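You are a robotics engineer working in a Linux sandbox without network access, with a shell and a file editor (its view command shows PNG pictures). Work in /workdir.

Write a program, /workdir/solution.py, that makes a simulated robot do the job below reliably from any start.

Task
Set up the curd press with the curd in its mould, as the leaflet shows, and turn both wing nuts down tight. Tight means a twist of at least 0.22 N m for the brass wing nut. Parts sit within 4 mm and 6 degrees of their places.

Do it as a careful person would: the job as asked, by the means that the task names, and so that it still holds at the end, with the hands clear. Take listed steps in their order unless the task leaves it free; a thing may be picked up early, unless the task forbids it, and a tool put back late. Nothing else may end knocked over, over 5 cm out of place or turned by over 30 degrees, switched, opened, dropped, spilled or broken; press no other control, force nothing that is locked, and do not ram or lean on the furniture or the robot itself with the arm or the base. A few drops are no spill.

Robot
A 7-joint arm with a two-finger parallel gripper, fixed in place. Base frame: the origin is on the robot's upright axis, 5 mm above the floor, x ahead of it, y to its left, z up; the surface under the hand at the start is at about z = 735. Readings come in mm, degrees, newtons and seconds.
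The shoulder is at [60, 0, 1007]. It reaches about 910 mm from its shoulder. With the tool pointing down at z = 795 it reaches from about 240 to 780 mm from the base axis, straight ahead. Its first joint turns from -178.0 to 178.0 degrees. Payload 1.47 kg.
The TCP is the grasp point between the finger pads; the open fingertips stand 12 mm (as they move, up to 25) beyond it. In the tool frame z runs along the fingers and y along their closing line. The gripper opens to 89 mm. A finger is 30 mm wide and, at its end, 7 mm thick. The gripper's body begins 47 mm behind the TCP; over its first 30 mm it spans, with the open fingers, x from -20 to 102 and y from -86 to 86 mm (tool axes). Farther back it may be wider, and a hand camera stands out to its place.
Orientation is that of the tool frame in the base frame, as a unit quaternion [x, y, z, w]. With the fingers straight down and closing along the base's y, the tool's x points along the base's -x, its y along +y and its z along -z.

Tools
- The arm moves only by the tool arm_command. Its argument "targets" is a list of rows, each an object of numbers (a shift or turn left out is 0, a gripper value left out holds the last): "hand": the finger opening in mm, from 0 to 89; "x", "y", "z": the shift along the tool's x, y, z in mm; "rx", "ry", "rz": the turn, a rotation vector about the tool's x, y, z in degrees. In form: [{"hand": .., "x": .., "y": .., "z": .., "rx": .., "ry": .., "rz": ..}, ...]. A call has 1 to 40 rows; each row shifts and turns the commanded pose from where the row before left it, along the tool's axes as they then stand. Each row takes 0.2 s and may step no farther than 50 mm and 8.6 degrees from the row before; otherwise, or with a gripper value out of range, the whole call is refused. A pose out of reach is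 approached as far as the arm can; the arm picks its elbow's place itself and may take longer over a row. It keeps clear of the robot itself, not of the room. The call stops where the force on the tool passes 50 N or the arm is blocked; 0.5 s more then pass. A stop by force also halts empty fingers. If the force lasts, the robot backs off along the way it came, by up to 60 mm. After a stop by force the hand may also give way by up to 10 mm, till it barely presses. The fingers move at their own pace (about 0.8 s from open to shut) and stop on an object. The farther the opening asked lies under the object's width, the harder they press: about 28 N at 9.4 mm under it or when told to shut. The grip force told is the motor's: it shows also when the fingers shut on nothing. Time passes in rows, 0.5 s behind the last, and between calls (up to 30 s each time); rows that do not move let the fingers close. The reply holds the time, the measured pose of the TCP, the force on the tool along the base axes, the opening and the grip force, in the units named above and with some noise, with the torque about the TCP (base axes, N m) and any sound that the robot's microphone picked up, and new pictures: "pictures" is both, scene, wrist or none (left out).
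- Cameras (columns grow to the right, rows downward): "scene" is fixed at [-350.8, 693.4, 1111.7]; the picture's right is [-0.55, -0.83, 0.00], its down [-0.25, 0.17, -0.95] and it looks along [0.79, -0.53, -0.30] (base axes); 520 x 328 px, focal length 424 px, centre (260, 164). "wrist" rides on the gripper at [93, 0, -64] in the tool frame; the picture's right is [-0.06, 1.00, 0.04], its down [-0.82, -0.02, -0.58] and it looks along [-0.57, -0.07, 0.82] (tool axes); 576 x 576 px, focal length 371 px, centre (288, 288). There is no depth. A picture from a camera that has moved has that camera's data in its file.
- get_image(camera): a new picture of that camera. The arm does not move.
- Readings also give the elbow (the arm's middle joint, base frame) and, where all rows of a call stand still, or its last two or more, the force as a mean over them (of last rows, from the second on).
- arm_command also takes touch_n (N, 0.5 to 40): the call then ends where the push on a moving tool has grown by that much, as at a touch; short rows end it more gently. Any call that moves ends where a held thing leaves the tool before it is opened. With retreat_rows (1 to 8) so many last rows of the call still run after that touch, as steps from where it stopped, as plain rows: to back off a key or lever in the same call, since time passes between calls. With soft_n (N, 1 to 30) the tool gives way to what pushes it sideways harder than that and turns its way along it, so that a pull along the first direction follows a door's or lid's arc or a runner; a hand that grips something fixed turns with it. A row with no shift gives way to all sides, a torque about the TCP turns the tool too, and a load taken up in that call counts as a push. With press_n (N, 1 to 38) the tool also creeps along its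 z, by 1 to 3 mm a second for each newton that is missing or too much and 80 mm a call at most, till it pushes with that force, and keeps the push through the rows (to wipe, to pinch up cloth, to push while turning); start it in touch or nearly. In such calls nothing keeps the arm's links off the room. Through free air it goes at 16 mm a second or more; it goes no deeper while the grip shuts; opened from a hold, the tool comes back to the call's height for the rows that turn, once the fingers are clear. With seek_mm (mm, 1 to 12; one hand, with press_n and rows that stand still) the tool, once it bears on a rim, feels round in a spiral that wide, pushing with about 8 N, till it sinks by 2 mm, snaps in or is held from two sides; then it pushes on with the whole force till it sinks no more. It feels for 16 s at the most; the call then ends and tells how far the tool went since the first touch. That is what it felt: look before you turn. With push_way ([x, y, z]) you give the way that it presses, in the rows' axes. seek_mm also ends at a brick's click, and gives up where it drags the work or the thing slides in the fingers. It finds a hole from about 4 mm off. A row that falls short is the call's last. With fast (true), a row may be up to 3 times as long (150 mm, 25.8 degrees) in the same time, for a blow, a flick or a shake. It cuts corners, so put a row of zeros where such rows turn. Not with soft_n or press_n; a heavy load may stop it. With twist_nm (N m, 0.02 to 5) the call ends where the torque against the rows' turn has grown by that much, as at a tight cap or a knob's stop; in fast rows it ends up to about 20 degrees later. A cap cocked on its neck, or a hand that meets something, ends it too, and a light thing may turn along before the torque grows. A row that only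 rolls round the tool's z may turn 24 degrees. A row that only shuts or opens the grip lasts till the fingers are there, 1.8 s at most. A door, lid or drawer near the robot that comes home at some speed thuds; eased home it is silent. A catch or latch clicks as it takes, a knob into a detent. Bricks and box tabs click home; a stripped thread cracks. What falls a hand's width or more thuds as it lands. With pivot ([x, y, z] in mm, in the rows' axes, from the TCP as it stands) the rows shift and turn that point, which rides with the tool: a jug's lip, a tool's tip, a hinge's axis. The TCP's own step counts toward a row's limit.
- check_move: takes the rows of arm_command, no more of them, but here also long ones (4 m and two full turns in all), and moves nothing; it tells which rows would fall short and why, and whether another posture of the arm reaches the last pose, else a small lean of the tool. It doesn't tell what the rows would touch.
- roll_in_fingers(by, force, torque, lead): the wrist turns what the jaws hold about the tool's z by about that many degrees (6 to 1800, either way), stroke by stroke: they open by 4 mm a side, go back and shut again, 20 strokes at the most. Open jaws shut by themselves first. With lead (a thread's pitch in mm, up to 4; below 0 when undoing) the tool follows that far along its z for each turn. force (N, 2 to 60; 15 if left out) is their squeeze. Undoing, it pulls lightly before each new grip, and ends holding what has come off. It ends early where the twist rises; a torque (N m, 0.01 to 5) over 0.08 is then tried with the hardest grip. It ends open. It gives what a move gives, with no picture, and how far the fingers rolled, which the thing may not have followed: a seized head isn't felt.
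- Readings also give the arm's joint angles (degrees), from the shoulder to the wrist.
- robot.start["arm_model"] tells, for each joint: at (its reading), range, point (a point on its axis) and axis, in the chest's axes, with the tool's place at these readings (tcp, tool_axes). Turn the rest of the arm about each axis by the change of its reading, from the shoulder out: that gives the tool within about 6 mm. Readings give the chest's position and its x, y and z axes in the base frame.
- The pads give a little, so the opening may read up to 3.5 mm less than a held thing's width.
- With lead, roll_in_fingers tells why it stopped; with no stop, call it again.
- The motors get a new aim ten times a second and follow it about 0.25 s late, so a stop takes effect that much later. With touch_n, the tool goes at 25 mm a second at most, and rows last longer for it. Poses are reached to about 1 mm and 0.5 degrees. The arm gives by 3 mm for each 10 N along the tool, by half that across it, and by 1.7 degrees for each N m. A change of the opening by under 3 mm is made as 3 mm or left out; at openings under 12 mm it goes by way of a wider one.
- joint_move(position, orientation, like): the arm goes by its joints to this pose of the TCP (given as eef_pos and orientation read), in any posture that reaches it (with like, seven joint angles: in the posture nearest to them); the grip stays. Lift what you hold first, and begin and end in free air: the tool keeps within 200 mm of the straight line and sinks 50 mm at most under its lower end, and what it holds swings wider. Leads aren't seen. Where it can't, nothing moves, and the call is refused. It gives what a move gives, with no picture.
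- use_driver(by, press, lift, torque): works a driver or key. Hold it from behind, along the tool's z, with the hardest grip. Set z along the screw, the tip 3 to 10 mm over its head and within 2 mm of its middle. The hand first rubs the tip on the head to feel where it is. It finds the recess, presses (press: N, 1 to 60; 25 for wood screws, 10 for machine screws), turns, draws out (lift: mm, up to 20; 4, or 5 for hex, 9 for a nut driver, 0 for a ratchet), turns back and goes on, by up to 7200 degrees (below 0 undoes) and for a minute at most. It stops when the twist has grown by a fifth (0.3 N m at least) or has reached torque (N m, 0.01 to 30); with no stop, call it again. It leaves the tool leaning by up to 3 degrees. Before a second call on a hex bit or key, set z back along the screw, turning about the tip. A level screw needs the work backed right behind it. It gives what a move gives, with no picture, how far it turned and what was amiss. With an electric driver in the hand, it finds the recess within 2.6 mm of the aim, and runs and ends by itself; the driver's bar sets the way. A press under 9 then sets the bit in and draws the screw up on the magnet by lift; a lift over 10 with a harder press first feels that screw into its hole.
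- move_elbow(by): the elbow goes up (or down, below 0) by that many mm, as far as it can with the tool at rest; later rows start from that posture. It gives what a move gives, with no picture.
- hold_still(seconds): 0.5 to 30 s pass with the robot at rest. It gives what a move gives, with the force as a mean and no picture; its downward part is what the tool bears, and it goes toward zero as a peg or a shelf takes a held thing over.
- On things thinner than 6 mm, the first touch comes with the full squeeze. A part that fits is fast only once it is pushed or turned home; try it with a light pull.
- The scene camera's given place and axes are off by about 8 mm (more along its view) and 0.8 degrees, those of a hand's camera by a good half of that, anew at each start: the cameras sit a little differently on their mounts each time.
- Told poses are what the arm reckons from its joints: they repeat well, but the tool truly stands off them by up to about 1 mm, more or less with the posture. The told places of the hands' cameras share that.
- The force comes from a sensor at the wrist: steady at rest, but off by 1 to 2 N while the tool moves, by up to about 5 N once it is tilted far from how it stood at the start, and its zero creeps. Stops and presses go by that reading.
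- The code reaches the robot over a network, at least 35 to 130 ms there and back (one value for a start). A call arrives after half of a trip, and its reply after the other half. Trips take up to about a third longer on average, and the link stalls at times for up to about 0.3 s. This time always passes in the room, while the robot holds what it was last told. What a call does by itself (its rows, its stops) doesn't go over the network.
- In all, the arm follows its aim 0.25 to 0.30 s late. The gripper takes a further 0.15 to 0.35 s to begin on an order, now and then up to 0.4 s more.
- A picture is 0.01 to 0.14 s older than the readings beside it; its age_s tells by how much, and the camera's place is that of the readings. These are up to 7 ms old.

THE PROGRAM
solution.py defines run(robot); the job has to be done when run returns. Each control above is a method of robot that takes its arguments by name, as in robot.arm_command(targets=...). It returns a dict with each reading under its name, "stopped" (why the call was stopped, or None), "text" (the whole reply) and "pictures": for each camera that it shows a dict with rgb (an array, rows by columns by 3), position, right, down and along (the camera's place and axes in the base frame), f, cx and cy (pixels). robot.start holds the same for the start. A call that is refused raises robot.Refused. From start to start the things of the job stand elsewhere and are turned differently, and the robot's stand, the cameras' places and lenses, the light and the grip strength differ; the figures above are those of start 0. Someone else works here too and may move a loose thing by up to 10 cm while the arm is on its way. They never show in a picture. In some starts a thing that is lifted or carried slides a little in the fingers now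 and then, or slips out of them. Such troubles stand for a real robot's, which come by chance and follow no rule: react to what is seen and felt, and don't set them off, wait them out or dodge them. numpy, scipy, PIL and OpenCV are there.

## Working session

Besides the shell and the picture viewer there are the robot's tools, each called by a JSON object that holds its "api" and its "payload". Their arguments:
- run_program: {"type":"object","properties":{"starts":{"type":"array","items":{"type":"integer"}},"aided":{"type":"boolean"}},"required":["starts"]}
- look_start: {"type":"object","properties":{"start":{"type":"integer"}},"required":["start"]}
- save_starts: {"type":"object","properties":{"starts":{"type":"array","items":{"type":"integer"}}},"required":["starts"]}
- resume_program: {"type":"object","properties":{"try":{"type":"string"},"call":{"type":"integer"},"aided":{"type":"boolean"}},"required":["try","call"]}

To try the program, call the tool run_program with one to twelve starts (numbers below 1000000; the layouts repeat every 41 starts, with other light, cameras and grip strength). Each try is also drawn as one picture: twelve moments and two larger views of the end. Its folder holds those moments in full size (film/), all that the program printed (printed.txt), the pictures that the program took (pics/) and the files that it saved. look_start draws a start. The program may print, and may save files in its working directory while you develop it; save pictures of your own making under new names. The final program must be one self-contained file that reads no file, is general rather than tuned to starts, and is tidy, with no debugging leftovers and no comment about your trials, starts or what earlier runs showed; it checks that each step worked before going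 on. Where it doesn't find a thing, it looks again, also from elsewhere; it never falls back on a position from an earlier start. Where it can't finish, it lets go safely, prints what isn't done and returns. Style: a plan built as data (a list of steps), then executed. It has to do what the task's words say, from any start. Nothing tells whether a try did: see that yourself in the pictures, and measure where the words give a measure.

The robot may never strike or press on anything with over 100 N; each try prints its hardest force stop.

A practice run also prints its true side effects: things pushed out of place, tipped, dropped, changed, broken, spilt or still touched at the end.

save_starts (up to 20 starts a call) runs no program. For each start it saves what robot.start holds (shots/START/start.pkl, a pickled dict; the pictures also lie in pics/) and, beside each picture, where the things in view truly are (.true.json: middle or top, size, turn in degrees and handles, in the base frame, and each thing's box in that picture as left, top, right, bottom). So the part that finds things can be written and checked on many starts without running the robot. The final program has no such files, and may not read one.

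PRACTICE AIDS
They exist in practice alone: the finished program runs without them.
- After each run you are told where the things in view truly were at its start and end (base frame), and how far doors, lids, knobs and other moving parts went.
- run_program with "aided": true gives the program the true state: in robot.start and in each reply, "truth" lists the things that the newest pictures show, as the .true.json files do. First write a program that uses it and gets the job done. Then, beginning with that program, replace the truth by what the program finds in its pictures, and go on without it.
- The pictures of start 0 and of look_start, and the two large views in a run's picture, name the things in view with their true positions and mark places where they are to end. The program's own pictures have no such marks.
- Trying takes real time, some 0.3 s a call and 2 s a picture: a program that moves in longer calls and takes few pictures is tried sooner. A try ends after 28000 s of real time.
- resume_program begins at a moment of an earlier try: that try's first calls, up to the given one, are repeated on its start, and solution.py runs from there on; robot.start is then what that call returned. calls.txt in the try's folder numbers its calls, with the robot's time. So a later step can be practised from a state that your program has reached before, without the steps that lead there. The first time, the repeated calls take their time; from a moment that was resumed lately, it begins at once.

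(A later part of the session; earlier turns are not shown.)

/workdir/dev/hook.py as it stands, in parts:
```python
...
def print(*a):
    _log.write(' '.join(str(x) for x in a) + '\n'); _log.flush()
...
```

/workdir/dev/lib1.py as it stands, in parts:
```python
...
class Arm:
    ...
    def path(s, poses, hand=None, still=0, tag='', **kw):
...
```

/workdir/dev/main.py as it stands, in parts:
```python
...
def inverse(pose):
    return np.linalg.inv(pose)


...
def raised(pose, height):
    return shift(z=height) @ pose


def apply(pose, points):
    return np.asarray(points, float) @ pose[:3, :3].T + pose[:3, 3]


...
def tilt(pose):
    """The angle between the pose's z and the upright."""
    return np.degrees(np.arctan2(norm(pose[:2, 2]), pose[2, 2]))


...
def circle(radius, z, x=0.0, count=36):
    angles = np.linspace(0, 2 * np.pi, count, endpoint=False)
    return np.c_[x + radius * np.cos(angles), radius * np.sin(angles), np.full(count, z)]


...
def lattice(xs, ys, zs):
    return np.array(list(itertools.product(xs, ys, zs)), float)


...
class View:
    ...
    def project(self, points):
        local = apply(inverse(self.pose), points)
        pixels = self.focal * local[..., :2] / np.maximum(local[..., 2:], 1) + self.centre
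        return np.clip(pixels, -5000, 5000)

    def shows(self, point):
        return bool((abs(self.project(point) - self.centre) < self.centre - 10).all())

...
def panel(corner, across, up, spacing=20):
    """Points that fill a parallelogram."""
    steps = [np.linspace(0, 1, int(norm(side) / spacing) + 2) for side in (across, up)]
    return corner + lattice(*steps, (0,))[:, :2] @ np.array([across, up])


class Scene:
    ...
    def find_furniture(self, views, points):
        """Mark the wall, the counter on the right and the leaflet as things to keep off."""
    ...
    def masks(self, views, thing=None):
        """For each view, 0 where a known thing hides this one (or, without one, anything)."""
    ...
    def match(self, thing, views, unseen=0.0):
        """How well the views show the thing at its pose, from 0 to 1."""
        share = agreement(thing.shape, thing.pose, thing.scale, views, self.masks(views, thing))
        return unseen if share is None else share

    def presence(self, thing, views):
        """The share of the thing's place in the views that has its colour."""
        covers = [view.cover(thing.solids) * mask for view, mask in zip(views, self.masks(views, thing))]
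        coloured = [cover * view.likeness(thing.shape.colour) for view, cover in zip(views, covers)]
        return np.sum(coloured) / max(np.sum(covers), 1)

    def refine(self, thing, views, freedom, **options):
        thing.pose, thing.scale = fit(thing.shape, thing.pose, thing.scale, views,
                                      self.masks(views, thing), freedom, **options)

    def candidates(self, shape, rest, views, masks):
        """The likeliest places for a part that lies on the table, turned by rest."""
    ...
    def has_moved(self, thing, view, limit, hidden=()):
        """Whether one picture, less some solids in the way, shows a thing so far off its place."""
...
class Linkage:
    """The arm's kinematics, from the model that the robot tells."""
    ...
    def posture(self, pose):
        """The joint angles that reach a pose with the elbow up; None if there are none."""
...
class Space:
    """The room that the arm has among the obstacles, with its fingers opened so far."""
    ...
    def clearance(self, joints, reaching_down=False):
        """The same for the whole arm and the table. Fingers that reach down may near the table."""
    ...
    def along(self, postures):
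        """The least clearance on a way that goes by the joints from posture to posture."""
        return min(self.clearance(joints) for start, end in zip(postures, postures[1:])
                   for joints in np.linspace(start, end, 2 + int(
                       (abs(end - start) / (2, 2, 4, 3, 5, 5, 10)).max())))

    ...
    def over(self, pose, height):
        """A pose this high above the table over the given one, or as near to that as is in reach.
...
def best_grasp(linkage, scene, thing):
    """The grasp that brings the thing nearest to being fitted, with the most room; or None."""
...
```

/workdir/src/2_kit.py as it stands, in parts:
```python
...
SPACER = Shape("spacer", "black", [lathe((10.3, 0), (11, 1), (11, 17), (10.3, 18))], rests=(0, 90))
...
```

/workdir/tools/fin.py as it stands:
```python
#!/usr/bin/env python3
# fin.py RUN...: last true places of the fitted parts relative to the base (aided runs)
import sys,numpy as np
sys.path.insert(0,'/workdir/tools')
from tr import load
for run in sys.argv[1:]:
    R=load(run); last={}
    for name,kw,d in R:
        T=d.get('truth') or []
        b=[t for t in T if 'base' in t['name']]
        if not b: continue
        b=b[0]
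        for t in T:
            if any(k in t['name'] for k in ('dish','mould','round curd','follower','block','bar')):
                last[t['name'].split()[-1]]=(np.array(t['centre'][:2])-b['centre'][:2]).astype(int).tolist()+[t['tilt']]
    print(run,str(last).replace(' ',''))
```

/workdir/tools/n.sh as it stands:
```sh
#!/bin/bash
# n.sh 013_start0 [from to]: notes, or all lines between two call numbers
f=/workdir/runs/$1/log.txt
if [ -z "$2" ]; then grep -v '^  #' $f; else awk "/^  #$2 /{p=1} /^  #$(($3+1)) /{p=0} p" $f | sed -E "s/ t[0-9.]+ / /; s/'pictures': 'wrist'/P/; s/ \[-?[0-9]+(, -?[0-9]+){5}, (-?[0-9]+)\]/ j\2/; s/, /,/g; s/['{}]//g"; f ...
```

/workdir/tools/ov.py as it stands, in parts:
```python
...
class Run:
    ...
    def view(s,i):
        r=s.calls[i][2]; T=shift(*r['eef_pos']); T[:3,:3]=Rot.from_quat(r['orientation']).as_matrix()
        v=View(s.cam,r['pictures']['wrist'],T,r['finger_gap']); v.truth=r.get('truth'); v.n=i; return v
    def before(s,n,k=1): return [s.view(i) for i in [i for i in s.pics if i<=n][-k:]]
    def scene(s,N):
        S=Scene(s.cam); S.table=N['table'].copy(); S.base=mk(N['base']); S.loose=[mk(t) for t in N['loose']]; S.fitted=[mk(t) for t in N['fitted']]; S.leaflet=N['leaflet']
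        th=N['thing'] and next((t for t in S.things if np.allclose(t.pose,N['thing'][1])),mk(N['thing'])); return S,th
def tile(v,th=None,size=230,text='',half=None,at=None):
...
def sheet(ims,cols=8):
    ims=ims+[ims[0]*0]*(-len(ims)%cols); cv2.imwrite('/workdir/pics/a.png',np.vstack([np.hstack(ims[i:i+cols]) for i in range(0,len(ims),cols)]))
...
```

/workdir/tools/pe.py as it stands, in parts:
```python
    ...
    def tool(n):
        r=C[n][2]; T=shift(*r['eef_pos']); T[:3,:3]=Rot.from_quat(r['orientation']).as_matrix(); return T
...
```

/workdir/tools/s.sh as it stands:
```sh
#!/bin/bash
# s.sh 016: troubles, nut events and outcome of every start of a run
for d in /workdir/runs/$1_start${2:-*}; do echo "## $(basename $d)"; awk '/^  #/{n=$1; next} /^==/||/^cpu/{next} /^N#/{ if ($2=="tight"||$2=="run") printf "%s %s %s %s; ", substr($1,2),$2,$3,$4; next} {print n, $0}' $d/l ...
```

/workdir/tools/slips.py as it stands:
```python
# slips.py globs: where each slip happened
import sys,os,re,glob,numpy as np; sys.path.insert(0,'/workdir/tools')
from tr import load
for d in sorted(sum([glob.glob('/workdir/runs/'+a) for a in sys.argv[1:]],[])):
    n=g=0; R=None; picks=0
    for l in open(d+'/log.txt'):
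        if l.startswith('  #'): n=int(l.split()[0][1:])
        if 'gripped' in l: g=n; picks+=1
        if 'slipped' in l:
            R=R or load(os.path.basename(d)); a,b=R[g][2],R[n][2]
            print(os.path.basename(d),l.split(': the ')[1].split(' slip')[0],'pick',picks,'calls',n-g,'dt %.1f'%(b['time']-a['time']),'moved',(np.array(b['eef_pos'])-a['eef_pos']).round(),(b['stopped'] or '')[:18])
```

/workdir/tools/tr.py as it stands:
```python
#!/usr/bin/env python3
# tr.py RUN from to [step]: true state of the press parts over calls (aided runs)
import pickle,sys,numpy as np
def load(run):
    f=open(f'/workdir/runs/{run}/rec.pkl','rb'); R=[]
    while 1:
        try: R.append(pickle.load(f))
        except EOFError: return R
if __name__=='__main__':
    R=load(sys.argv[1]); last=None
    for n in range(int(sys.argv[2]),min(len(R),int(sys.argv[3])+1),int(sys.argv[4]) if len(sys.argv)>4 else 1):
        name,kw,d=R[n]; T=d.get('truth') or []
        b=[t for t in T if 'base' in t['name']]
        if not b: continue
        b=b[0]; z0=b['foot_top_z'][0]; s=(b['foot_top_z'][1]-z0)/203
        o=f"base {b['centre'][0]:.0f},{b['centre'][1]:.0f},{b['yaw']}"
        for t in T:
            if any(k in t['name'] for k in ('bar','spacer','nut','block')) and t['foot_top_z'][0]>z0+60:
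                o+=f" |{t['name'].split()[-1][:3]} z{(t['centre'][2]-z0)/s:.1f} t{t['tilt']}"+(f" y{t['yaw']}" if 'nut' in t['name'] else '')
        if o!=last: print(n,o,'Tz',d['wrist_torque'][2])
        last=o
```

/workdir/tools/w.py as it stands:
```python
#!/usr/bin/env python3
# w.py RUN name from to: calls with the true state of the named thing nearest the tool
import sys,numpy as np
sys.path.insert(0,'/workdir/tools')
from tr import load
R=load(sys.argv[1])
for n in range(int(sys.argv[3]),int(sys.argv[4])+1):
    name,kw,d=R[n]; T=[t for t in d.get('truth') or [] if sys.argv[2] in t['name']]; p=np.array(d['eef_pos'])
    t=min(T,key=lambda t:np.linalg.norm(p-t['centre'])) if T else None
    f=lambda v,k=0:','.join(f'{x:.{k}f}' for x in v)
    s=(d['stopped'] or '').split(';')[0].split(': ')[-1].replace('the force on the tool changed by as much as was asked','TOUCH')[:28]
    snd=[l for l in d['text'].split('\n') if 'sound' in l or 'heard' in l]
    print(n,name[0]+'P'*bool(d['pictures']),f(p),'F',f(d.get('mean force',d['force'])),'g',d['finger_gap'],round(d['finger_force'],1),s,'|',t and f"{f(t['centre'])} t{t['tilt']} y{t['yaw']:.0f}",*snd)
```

{"api": "run_program", "payload": {"starts": [31,34,35,36,37,38,39,40], "aided": true}}

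```text
start 31: the program ran to its end; ended at 1939 s after 793 calls; force stops 0; side effects: none; picture: runs/027_start31/film.png
truly, at the start (base frame, mm): curd press base middle [501.0, 346.0, 837.0], turned -59.0 degrees; steel drip dish middle [271.0, 450.0, 748.0], turned -33.0 degrees; white mould middle [421.0, 509.0, 770.0], turned 55.0 degrees; round curd middle [428.0, 682.0, 758.0], turned -96.0 degrees; blue follower disc middle [187.0, 597.0, 756.0], turned -19.0 degrees; wooden pusher block middle [566.0, 154.0, 760.0], turned -9.0 degrees; pressure bar middle [676.0, 165.0, 746.0], turned 153.0 degrees; black spacer middle [724.0, -47.0, 746.0], turned 52.0 degrees; black spacer middle [670.0, 0.0, 746.0], turned -102.0 degrees; brass wing nut middle [756.0, -123.0, 746.0], turned 19.0 degrees; brass wing nut middle [718.0, 221.0, 746.0], turned 88.0 degrees
truly, at the end (base frame, mm): curd press base middle [501.0, 346.0, 837.0], turned -59.0 degrees; steel drip dish middle [501.0, 346.0, 787.0], turned -67.0 degrees; white mould middle [502.0, 345.0, 812.0], turned 15.0 degrees; blue follower disc middle [501.0, 346.0, 843.0], turned -1.0 degrees; wooden pusher block middle [501.0, 347.0, 859.0], turned 21.0 degrees; pressure bar middle [501.0, 346.0, 890.0], turned -59.0 degrees; black spacer middle [458.0, 418.0, 908.0], turned 35.0 degrees; black spacer middle [543.0, 275.0, 908.0], turned -111.0 degrees; brass wing nut middle [458.0, 417.0, 928.0], turned -168.0 degrees; brass wing nut middle [544.0, 275.0, 928.0], turned 163.0 degrees; leaflet middle [751.0, 456.0, 860.0], turned -49.0 degrees
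truly, parts that move: baking counter top first drawer slides from 0 (shut) to 435 (open) mm: 0 at the start, 0 to 0 on the way, 0 at the end; baking counter second first drawer slides from 0 (shut) to 435 (open) mm: 0 at the start, 0 to 0 on the way, 0 at the end

start 34: the program ran to its end; ended at 1363 s after 615 calls; force stops 0; side effects: none; picture: runs/027_start34/film.png
truly, at the start (base frame, mm): curd press base middle [508.0, 357.0, 851.0], turned -42.0 degrees; steel drip dish middle [292.0, 458.0, 758.0], turned -34.0 degrees; white mould middle [188.0, 556.0, 781.0], turned -50.0 degrees; round curd middle [386.0, 572.0, 768.0], turned 62.0 degrees; blue follower disc middle [126.0, 690.0, 766.0], turned -134.0 degrees; wooden pusher block middle [777.0, -18.0, 770.0], turned 80.0 degrees; pressure bar middle [757.0, 175.0, 756.0], turned -160.0 degrees; black spacer middle [637.0, 406.0, 756.0], turned 76.0 degrees; brass wing nut middle [600.0, 100.0, 755.0], turned -48.0 degrees
truly, at the end (base frame, mm): curd press base middle [508.0, 357.0, 851.0], turned -42.0 degrees; steel drip dish middle [509.0, 357.0, 799.0], turned -49.0 degrees; white mould middle [509.0, 358.0, 826.0], turned -137.0 degrees; wooden pusher block middle [507.0, 359.0, 875.0], turned -56.0 degrees; pressure bar middle [508.0, 359.0, 909.0], turned -42.0 degrees; black spacer middle [573.0, 300.0, 928.0], turned 125.0 degrees; black spacer middle [443.0, 417.0, 928.0], turned -169.0 degrees; brass wing nut middle [866.0, 47.0, 755.0], turned 157.0 degrees; brass wing nut middle [573.0, 299.0, 950.0], turned -56.0 degrees; yellow mug middle [913.0, -205.0, 962.0], turned -86.0 degrees; pod coffee machine middle [1157.0, 5.0, 1037.0], turned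 -12.0 degrees; pod machine lid middle [1140.0, -75.0, 1130.0], turned to -0.0 degrees (shut 0.0, open 95.0)
truly, parts that move: baking counter top first drawer slides from 0 (shut) to 435 (open) mm: 0 at the start, 0 to 0 on the way, 0 at the end; baking counter second first drawer slides from 0 (shut) to 435 (open) mm: 0 at the start, 0 to 0 on the way, 0 at the end; pod machine lid turns from 0 (shut) to 95 (open) degrees: -0 at the start, -0 to -0 on the way, -0 at the end

start 35: the program ran to its end; ended at 1839 s after 728 calls; force stops 0; side effects: none; picture: runs/027_start35/film.png
truly, at the start (base frame, mm): curd press base middle [473.0, 359.0, 839.0], turned -24.0 degrees; steel drip dish middle [297.0, 492.0, 750.0], turned -31.0 degrees; white mould middle [161.0, 556.0, 772.0], turned -82.0 degrees; round curd middle [176.0, 759.0, 760.0], turned 58.0 degrees; blue follower disc middle [91.0, 635.0, 758.0], turned 141.0 degrees; wooden pusher block middle [612.0, 58.0, 762.0], turned 30.0 degrees; pressure bar middle [643.0, 164.0, 748.0], turned -2.0 degrees; black spacer middle [714.0, 208.0, 748.0], turned -132.0 degrees; black spacer middle [574.0, 443.0, 748.0], turned 56.0 degrees; brass wing nut middle [715.0, 64.0, 748.0], turned 33.0 degrees; brass wing nut middle [873.0, 138.0, 748.0], turned -40.0 degrees
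truly, at the end (base frame, mm): curd press base middle [473.0, 358.0, 839.0], turned -24.0 degrees; steel drip dish middle [474.0, 357.0, 789.0], turned -23.0 degrees; white mould middle [473.0, 357.0, 814.0], turned -147.0 degrees; round curd middle [472.0, 357.0, 806.0], turned -6.0 degrees; blue follower disc middle [474.0, 358.0, 845.0], turned 69.0 degrees; wooden pusher block middle [474.0, 358.0, 861.0], turned 35.0 degrees; pressure bar middle [473.0, 358.0, 892.0], turned -25.0 degrees; black spacer middle [549.0, 323.0, 909.0], turned -127.0 degrees; black spacer middle [398.0, 393.0, 909.0], turned 109.0 degrees; brass wing nut middle [549.0, 324.0, 929.0], turned 139.0 degrees; brass wing nut middle [398.0, 392.0, 929.0], turned 169.0 degrees; leaflet middle [655.0, 574.0, 874.0], turned -44.0 degrees; small slate board middle [288.0, 702.0, 743.0], turned -92.0 degrees
truly, parts that move: pod machine lid turns from 0 (shut) to 95 (open) degrees: -0 at the start, -0 to -0 on the way, -0 at the end; baking counter top first drawer slides from 0 (shut) to 435 (open) mm: 0 at the start, 0 to 0 on the way, 0 at the end; baking counter second first drawer slides from 0 (shut) to 435 (open) mm: 0 at the start, 0 to 0 on the way, 0 at the end

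start 36: the program ran to its end; ended at 1728 s after 722 calls; force stops 0; side effects: none; picture: runs/027_start36/film.png
truly, at the start (base frame, mm): curd press base middle [605.0, 15.0, 831.0], turned -74.0 degrees; steel drip dish middle [495.0, 241.0, 743.0], turned -77.0 degrees; white mould middle [466.0, 346.0, 764.0], turned -124.0 degrees; round curd middle [629.0, 230.0, 756.0], turned -98.0 degrees; blue follower disc middle [418.0, 439.0, 751.0], turned -56.0 degrees; wooden pusher block middle [603.0, -179.0, 755.0], turned 86.0 degrees; pressure bar middle [520.0, -236.0, 741.0], turned 106.0 degrees; black spacer middle [656.0, -320.0, 741.0], turned 121.0 degrees; brass wing nut middle [459.0, 0.0, 740.0], turned 125.0 degrees; brass wing nut middle [680.0, -253.0, 740.0], turned -152.0 degrees; small slate board middle [698.0, 272.0, 735.0], turned -109.0 degrees
truly, at the end (base frame, mm): 
truly, parts that move: baking counter top first drawer slides from 0 (shut) to 435 (open) mm: 0 at the start, 0 to 0 on the way, 0 at the end; baking counter second first drawer slides from 0 (shut) to 435 (open) mm: 0 at the start, 0 to 0 on the way, 0 at the end

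start 37: the program ran to its end; ended at 1466 s after 602 calls; force stops 0; side effects: none; picture: runs/027_start37/film.png
truly, at the start (base frame, mm): curd press base middle [356.0, 364.0, 838.0], turned -19.0 degrees; steel drip dish middle [145.0, 478.0, 744.0], turned -18.0 degrees; white mould middle [224.0, 571.0, 767.0], turned -37.0 degrees; round curd middle [10.0, 533.0, 760.0], turned -159.0 degrees; blue follower disc middle [53.0, 648.0, 752.0], turned 125.0 degrees; wooden pusher block middle [460.0, 463.0, 756.0], turned -172.0 degrees; pressure bar middle [600.0, 149.0, 741.0], turned 151.0 degrees; black spacer middle [737.0, 213.0, 741.0], turned -122.0 degrees; black spacer middle [637.0, 291.0, 741.0], turned -43.0 degrees; brass wing nut middle [519.0, 279.0, 741.0], turned 122.0 degrees; brass wing nut middle [332.0, 247.0, 741.0], turned -46.0 degrees
truly, at the end (base frame, mm): curd press base middle [356.0, 363.0, 838.0], turned -20.0 degrees; steel drip dish middle [355.0, 364.0, 785.0], turned 149.0 degrees; white mould middle [355.0, 363.0, 812.0], turned -98.0 degrees; blue follower disc middle [356.0, 363.0, 845.0], turned 49.0 degrees; wooden pusher block middle [356.0, 363.0, 862.0], turned 1.0 degrees; pressure bar middle [356.0, 363.0, 895.0], turned 160.0 degrees; black spacer middle [273.0, 393.0, 914.0], turned -82.0 degrees; black spacer middle [439.0, 333.0, 914.0], turned -48.0 degrees; brass wing nut middle [439.0, 333.0, 935.0], turned 161.0 degrees; brass wing nut middle [272.0, 393.0, 935.0], turned 1.0 degrees; leaflet middle [524.0, 603.0, 873.0], turned -34.0 degrees

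start 38: the program ran to its end; ended at 1452 s after 547 calls; force stops 0; side effects: none; picture: runs/027_start38/film.png
truly, at the start (base frame, mm): curd press base middle [470.0, -14.0, 852.0], turned 22.0 degrees; steel drip dish middle [473.0, 170.0, 761.0], turned -83.0 degrees; white mould middle [318.0, 258.0, 783.0], turned -81.0 degrees; round curd middle [614.0, 304.0, 771.0], turned 5.0 degrees; blue follower disc middle [292.0, 439.0, 769.0], turned 43.0 degrees; wooden pusher block middle [387.0, -288.0, 773.0], turned 140.0 degrees; pressure bar middle [525.0, -359.0, 759.0], turned -107.0 degrees; black spacer middle [389.0, -181.0, 759.0], turned 38.0 degrees; black spacer middle [467.0, -161.0, 759.0], turned -165.0 degrees; brass wing nut middle [450.0, -492.0, 758.0], turned -111.0 degrees; brass wing nut middle [562.0, -123.0, 758.0], turned 21.0 degrees
truly, at the end (base frame, mm): curd press base middle [470.0, -13.0, 852.0], turned 22.0 degrees; steel drip dish middle [469.0, -13.0, 801.0], turned 4.0 degrees; white mould middle [469.0, -13.0, 827.0], turned -134.0 degrees; blue follower disc middle [470.0, -13.0, 859.0], turned -37.0 degrees; wooden pusher block middle [469.0, -13.0, 875.0], turned 153.0 degrees; pressure bar middle [469.0, -13.0, 908.0], turned 22.0 degrees; black spacer middle [549.0, 19.0, 926.0], turned 91.0 degrees; black spacer middle [390.0, -46.0, 926.0], turned -117.0 degrees; brass wing nut middle [550.0, 19.0, 947.0], turned 159.0 degrees; brass wing nut middle [390.0, -46.0, 947.0], turned 107.0 degrees; leaflet middle [735.0, -1.0, 883.0], turned -78.0 degrees
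truly, parts that move: baking counter top first drawer slides from 0 (shut) to 435 (open) mm: 0 at the start, 0 to 0 on the way, 0 at the end; baking counter second first drawer slides from 0 (shut) to 435 (open) mm: 0 at the start, 0 to 0 on the way, 0 at the end

start 39: the program ran to its end; ended at 1515 s after 577 calls; force stops 0; side effects: none; picture: runs/027_start39/film.png
truly, at the start (base frame, mm): curd press base middle [383.0, 241.0, 835.0], turned -23.0 degrees; steel drip dish middle [176.0, 322.0, 746.0], turned -18.0 degrees; white mould middle [281.0, 439.0, 768.0], turned -104.0 degrees; round curd middle [216.0, 629.0, 756.0], turned 9.0 degrees; blue follower disc middle [58.0, 427.0, 754.0], turned 97.0 degrees; wooden pusher block middle [560.0, 71.0, 758.0], turned -33.0 degrees; pressure bar middle [717.0, 129.0, 744.0], turned 59.0 degrees; black spacer middle [556.0, 8.0, 744.0], turned -108.0 degrees; black spacer middle [695.0, -62.0, 744.0], turned 49.0 degrees; brass wing nut middle [356.0, 122.0, 744.0], turned -51.0 degrees; brass wing nut middle [651.0, -40.0, 744.0], turned -76.0 degrees; small slate board middle [91.0, 552.0, 738.0], turned 118.0 degrees
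truly, at the end (base frame, mm): curd press base middle [382.0, 241.0, 835.0], turned -24.0 degrees; steel drip dish middle [381.0, 241.0, 785.0], turned -43.0 degrees; white mould middle [381.0, 242.0, 810.0], turned -178.0 degrees; blue follower disc middle [380.0, 242.0, 842.0], turned 11.0 degrees; wooden pusher block middle [381.0, 242.0, 857.0], turned -82.0 degrees; pressure bar middle [382.0, 242.0, 889.0], turned -24.0 degrees; black spacer middle [458.0, 208.0, 906.0], turned -89.0 degrees; black spacer middle [305.0, 275.0, 906.0], turned -76.0 degrees; brass wing nut middle [306.0, 274.0, 926.0], turned 146.0 degrees; brass wing nut middle [459.0, 208.0, 926.0], turned -44.0 degrees; leaflet middle [512.0, 498.0, 871.0], turned -40.0 degrees; small slate board middle [91.0, 552.0, 738.0], turned 118.0 degrees
truly, parts that move: baking counter top first drawer slides from 0 (shut) to 435 (open) mm: 0 at the start, 0 to 0 on the way, 0 at the end

start 40: the program ran to its end; ended at 1471 s after 568 calls; force stops 0; side effects: none; picture: runs/027_start40/film.png
truly, at the start (base frame, mm): curd press base middle [353.0, 291.0, 845.0], turned -42.0 degrees; steel drip dish middle [130.0, 414.0, 754.0], turned -9.0 degrees; white mould middle [234.0, 555.0, 776.0], turned -146.0 degrees; round curd middle [53.0, 698.0, 764.0], turned 69.0 degrees; blue follower disc middle [-6.0, 614.0, 762.0], turned 76.0 degrees; wooden pusher block middle [502.0, 369.0, 766.0], turned -124.0 degrees; pressure bar middle [721.0, 96.0, 752.0], turned 60.0 degrees; black spacer middle [686.0, 263.0, 752.0], turned 118.0 degrees; black spacer middle [589.0, 267.0, 752.0], turned -93.0 degrees; brass wing nut middle [632.0, -38.0, 752.0], turned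 127.0 degrees; brass wing nut middle [469.0, 129.0, 752.0], turned 85.0 degrees
truly, at the end (base frame, mm): curd press base middle [353.0, 291.0, 845.0], turned -42.0 degrees; steel drip dish middle [354.0, 291.0, 794.0], turned 128.0 degrees; white mould middle [353.0, 291.0, 820.0], turned 9.0 degrees; blue follower disc middle [353.0, 291.0, 852.0], turned -22.0 degrees; wooden pusher block middle [354.0, 292.0, 868.0], turned -8.0 degrees; pressure bar middle [353.0, 291.0, 900.0], turned -43.0 degrees; black spacer middle [291.0, 349.0, 918.0], turned 161.0 degrees; black spacer middle [416.0, 233.0, 918.0], turned -95.0 degrees; brass wing nut middle [290.0, 349.0, 938.0], turned 65.0 degrees; brass wing nut middle [416.0, 234.0, 938.0], turned 131.0 degrees; leaflet middle [465.0, 587.0, 886.0], turned -38.0 degrees; small slate board middle [105.0, 582.0, 746.0], turned 161.0 degrees
truly, parts that move: pod machine lid turns from 0 (shut) to 95 (open) degrees: -0 at the start, -0 to -0 on the way, -0 at the end; baking counter second first drawer slides from 0 (shut) to 435 (open) mm: 0 at the start, 0 to 0 on the way, 0 at the end; baking counter top first drawer slides from 0 (shut) to 435 (open) mm: 0 at the start, 0 to 0 on the way, 0 at the end
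```

```bash
cd /workdir; tools/s.sh 027 | cut -c1-200
```

```text
## 027_start31
#110 curd in mould: curd slipped out of fingers
#214 set pusher block over knob: pusher block sits off its seat
#373 first nut: nut slipped out of fingers
#476 run 1800 0.0; #507 second nut: nut slipped out of fingers
#582 second nut: nut slipped out of fingers
#725 run 1980 0.01; #750 tight 2132 0.59; #778 tight 2173 0.58; #789 tight 2140 0.44; #793 DONE
## 027_start34
#106 curd in mould: curd slipped out of fingers
#199 set pusher block over knob: pusher block slipped out of fingers
#321 second spacer: spacer wasn't taken: fingers didn't get round it
#484 run 1800 0.03; #491 second nut: arm has no clear way
#509 second nut: arm has no clear way
#526 second nut: arm has no clear way
#544 second nut: arm has no clear way
#562 second nut: arm has no clear way
#579 second nut: arm has no clear way
#596 second nut: arm has no clear way
#613 second nut: arm has no clear way
#615 Not done: second nut; run second nut down; tighten both nuts evenly
## 027_start35
#252 second spacer: spacer wasn't taken: fingers didn't get round it
#278 second spacer: spacer wasn't taken: it isn't where it was
#299 second spacer: spacer wasn't taken: fingers have no way to it
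#474 run 1800 0.0; #607 run 1980 -0.02; #626 run 2160 0.01; #645 run 2340 -0.02; #664 run 2520 0.03; #686 tight 2690 0.46; #713 tight 2710 0.48; #724 tight 2698 0.49; #728 DONE
## 027_start36
#300 first nut: nut slipped out of fingers
#445 run 1800 0.06; #518 second nut: nut wasn't taken: fingers didn't get round it
#638 tight 1837 0.43; #657 run 2159 0.08; #687 tight 1861 0.43; #707 tight 2351 0.47; #718 tight 1870 0.43; #722 DONE
## 027_start37
#153 set pusher block over knob: pusher block wasn't taken: fingers didn't get round it
#386 run 1800 0.02; #399 second nut: nut wasn't taken: fingers didn't get round it
#551 tight 1973 0.45; #579 tight 1984 0.53; #588 tight 1982 0.48; #598 tight 1992 0.47; #602 DONE
## 027_start38
#335 run 1800 0.03; #455 run 1980 0.03; #474 run 2160 0.03; #502 tight 2297 0.62; #533 tight 2357 0.49; #543 tight 2305 0.64; #547 DONE
## 027_start39
#104 curd in mould: curd wasn't taken: fingers didn't get round it
#378 run 1800 0.04; #502 run 1980 -0.01; #524 run 2160 0.13; #551 tight 2174 0.64; #564 tight 2173 0.52; #573 tight 2181 0.52; #577 DONE
## 027_start40
#352 run 1800 0.02; #483 run 1980 -0.01; #502 run 2160 0.02; #526 tight 2316 0.44; #554 tight 2351 0.6; #564 tight 2324 0.59; #568 DONE
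```

```bash
cd /workdir && python3 tools/slips.py '027_*'; tools/n.sh 027_start34 485 492; tools/n.sh 027_start34 505 510; tools/n.sh 027_start35 | awk '/second spacer/{p=1} /first wing/{p=0} p' | grep -v ' base ' | cut -c1-150; tools/n.sh 027_start31 | grep -B3 "sits off" | cut -c1-170; python3 tools/fin.py 027_start36
```

```text
027_start31 curd pick 3 calls 3 dt 6.3 moved [-149. -203.   71.] stopped in row 5: 
027_start31 wing nut pick 13 calls 3 dt 5.3 moved [ -6.  53. 261.] the held thing lef
027_start31 wing nut pick 16 calls 1 dt 1.3 moved [ 0.  0. 59.] stopped in row 5: 
027_start31 wing nut pick 19 calls 1 dt 1.7 moved [-4.  0. 76.] stopped in row 6: 
027_start34 curd pick 3 calls 1 dt 1.9 moved [-1.  0. 84.] stopped in row 6: 
027_start34 pusher block pick 6 calls 5 dt 12.8 moved [-497.  516.   35.] stopped in row 18:
027_start36 wing nut pick 11 calls 1 dt 1.6 moved [ 0.  0. 80.] stopped in row 6: 
 #485 a [573.8,298.9,966.8] F [-0.37,-0.96,-1.16] Tz 0.0 gap 56.1 0.0 j86 
 #486 a [574.4,298.9,1015.8] F [-0.1,-0.1,-1.1] Tz 0.0 gap 56.1 0.1 j87 
== put on the second wing nut
 #487 a [574.1,298.7,1016.1] F [-0.31,-0.22,-0.96] Tz 0.0 gap 36.0 0.1 j87 
 #488 j [574.0,298.5,1037.5] F [-0.4,-0.2,-1.0] Tz 0.0 gap 36.0 0.1 j92 
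 #489 j [790.4,33.0,1037.1] F [-0.5,-0.2,-0.8] Tz 0.0 gap 36.0 0.0 j0 
 #490 j [819.4,34.8,956.8] F [-0.3,-0.4,-1.0] Tz 0.01 gap 36.0 0.1 j0 
 #491 a [819.6,34.7,957.3] F [-0.83,-0.3,-0.59] Tz 0.0 gap 36.0 0.1 j0 P 
put on the second wing nut: the arm has no clear way
 #492 a [820.1,34.7,1035.7] F [-0.7,-0.4,-0.8] Tz 0.0 gap 36.0 0.1 j0 
 #505 a [508.8,357.4,1047.0] F [-0.53,-0.24,-0.73] Tz 0.0 gap 88.7 0.0 j-149 P 
N#505 base press base [508.9 357.2 766.7] foot -0.8 ERR [0.9 0.2 -0.9] yaw -0.1
 #506 a [508.8,357.4,1046.9] F [-0.52,-0.2,-0.75] Tz 0.0 gap 35.6 0.0 j-149 
 #507 j [790.0,33.5,1037.4] F [-0.5,-0.2,-0.4] Tz 0.0 gap 35.6 0.1 j-1 
 #508 j [819.7,34.4,958.7] F [-0.7,-0.4,-0.6] Tz 0.01 gap 35.6 0.0 j-1 
 #509 a [819.6,34.2,957.5] F [-0.64,-0.34,-0.6] Tz 0.0 gap 35.6 0.1 j-1 P 
put on the second wing nut: the arm has no clear way
 #510 a [820.2,34.5,1035.2] F [-0.7,0.0,-0.7] Tz -0.02 gap 35.6 0.1 j0 
== put on the second spacer
N#248 tracked spacer [573.6 443. 748.1] foot 0.0 ERR [-0.4 0. -0.7]
N#252 doubt spacer [573.6 443. 748.1] foot 0.0 ERR [-0.4 0. -0.7]
put on the second spacer: the spacer wasn't taken: the fingers didn't get round it
N#278 doubt spacer [252.2 659.9 748.1] foot 0.0 ERR [-321.8 216.9 -0.7]
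put on the second spacer: the spacer wasn't taken: it isn't where it was
N#299 doubt spacer [645.8 749.8 750.5] foot 2.4 ERR [71.8 306.8 1.7]
put on the second spacer: the spacer wasn't taken: the fingers have no way to it
N#335 tracked spacer [573.4 442.4 748.1] foot 0.0 ERR [-0.6 -0.6 -0.7]
N#339 gripped held ERR [-0.6 -0.7 -0.7]
N#343 over seat held ERR [0.1 -0. -0.3]
N#345 gate held ERR [0.2 -0.4 -0.6]
N#346 left -1.5 held ERR [-0.4 -0.2 -0.1]
N#353 fitted off 0.6 match 0.708 0.765 spacer [397.3 392. 909.6] foot 161.5 ERR [-0.7 -0. -0.2]
N#206 caught 26.6 held ERR [0.6 4.6 5.1] truetilt 1
N#207 left 2.2 held ERR [0.3 4.4 5.6] truetilt 1
N#214 fitted off 3.8 match 0.622 0.982 pusher block [501. 343.1 858.8] foot 98.9 ERR [-0. 1.1 -0.7]
set the pusher block over the knob: the pusher block sits off its seat
027_start36 {'dish':[1,-1,0],'mould':[1,0,0],'curd':[2,1,0],'disc':[1,0,0],'block':[1,0,0],'bar':[1,0,0]}
```

```bash
cd /workdir && python3 tools/w.py 027_start35 spacer 248 252; python3 - <<'P'
import sys; sys.path.insert(0,'/workdir/tools')
from ov import *
ims=[]
R=Run('027_start35'); N=[N for N in R.notes if N['n']==252][0]; S,th=R.scene(N)
for v in R.before(252,2): ims.append(tile(v,th,330,'%.2f %.2f %s'%(S.match(th,[v]),S.presence(th,[v]),S.has_moved(th,v,5)),half=140))
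for v in R.before(274,3): ims.append(tile(v,th,330,'%.2f'%(S.match(th,[v],-1)),half=140))
R=Run('027_start34'); ims.append(tile(R.view(491),None,330))
sheet(ims,3)
N=[N for N in R.notes if N['n']==505][0]; S,_=R.scene(N); L=Linkage(R.calls[0][2]); th=S.loose[0]
S.find_furniture([],np.zeros((0,3))); lf=S.leaflet[0]; S.furniture=np.vstack([S.furniture,panel(lf[0],lf[2]-lf[0],lf[1]-lf[0],15)])
print(th.middle,apply(inverse(S.table),th.middle),tilt(th.pose)); g=best_grasp(L,S,th); print(g.grip.width,180-tilt(g.pose),g.cost)
sp=Space(L,S,36); v=R.view(509); j=np.array(R.calls[509][2]['joint angles']); goal=raised(g.pose,85); print(j,L.posture(goal),sp.clearance(j),sp.clearance(L.posture(goal)))
for h in (0,200,290,370,450):
    st=[sp.over(e,h) for e in (v.tool,goal) if e[2,3]<S.level+h-10]; st=[s for s in st if s is not None]+[goal]; P=[j]+[L.posture(s) for s in st]
    print(h,[round(sp.along([a,b])) for a,b in zip(P,P[1:])],P[-2])
P
```

```text
248 aP 574,442,852 F -0,-0,0 g 35.7 0.1  | 574,443,748 t0 y56
249 j 574,443,853 F -0,0,0 g 35.7 0.1  | 574,443,748 t0 y56
250 a 574,443,769 F 0,0,-0 g 35.7 0.0  | 574,443,748 t0 y56
251 aP 574,442,768 F -0,-0,0 g 35.7 0.1  | 574,443,748 t0 y56
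252 a 574,443,851 F -0,-0,-0 g 35.7 0.0  | 574,443,748 t0 y56
[866.6  45.4 755. ] [ -90.5 -495.8    8.2] 90.0
21.5 54.999999999999986 286.31059266804044
[ 3.5 48.1 -1.9 54.6  2.  57.2 -1.5] [  6.2  52.8   0.   71.9 -80.5  25.4  98.5] 28.42873854957338 15.498508799983824
0 [-3] [ 3.5 48.1 -1.9 54.6  2.  57.2 -1.5]
200 [28, -3] [ 3.6 47.7  0.  50.5  0.  81.8 28.4]
290 [28, 83, -3] [ 3.6 41.3  0.  46.4  0.  92.3 28.4]
370 [28, 195, -1] [ 3.6 27.7  0.  54.9  0.  97.5 28.4]
450 [28, 195, -2] [  3.6  20.1   0.   51.9   0.  108.   28.4]
```

View /workdir/pics/a.png

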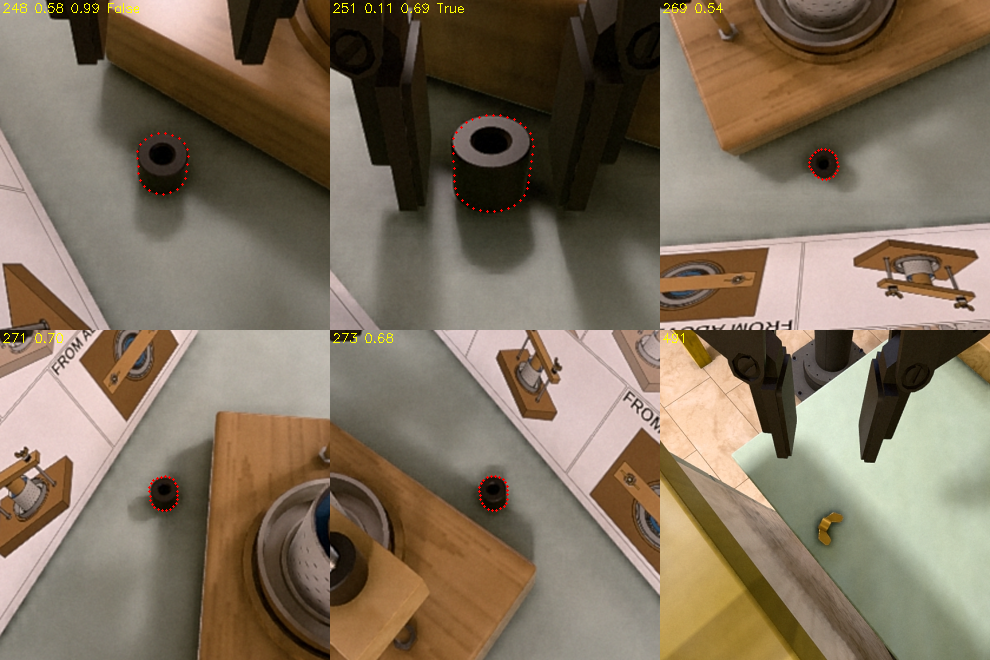

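```bash
cd /workdir && python3 - <<'P'
import sys; sys.path.insert(0,'/workdir/tools')
from ov import *
ims=[]
R=Run('027_start34'); N=[N for N in R.notes if N['n']==505][0]; S,_=R.scene(N)
P=apply(S.table,np.vstack([lattice(np.arange(-410,291,10),(-540,),(0,185))]))
sw=[v for v in R.before(30,13)[:7]]; sw.sort(key=lambda v:v.tool[1,3])
for v in [R.view(491)]+sw[:2]:
    im=v.rgb[...,::-1].copy()
    for u in v.project(P): cv2.circle(im,tuple(int(x) for x in u),2,(0,0,255),-1)
    ims.append(im[::-1,::-1])
R=Run('027_start35'); N=[N for N in R.notes if N['n']==252][0]; S,th=R.scene(N); S.loose.remove(th); V=R.before(274,3); M=S.masks(V)
for rest in (0,90):
    for t in S.candidates(SPACER,rest,V,M):
        seen=[v for v in V if v.shows(t.middle)]
        if seen: S.refine(t,seen,[10,10,3,0,0,10,0],reaches=(10,6,3,2)); print(rest,t.middle,len(seen),S.match(t,seen),[v.project(t.middle) for v in seen])
sheet(ims,3)
P
```

```text
0 [573.2 442.6 747.7] 3 0.635714 [array([287.3, 233.5]), array([287.9, 236.1]), array([287.8, 235.4])]
0 [260.5 656.3 747.7] 1 0.5019224 [array([479. , 417.7])]
0 [470.5 462.  747.9] 3 0.14397685 [array([199.8, 301.1]), array([272.3, 114.3]), array([384.9, 271.8])]
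90 [262.5 653.3 749.8] 1 0.68922603 [array([479.4, 417.5])]
90 [573.1 442.1 749. ] 3 0.5891666 [array([287.7, 234.1]), array([287.3, 236.8]), array([288.1, 235.5])]
90 [1021.4  203.9  751.9] 1 0.28761262 [array([229.8, 513.2])]
```

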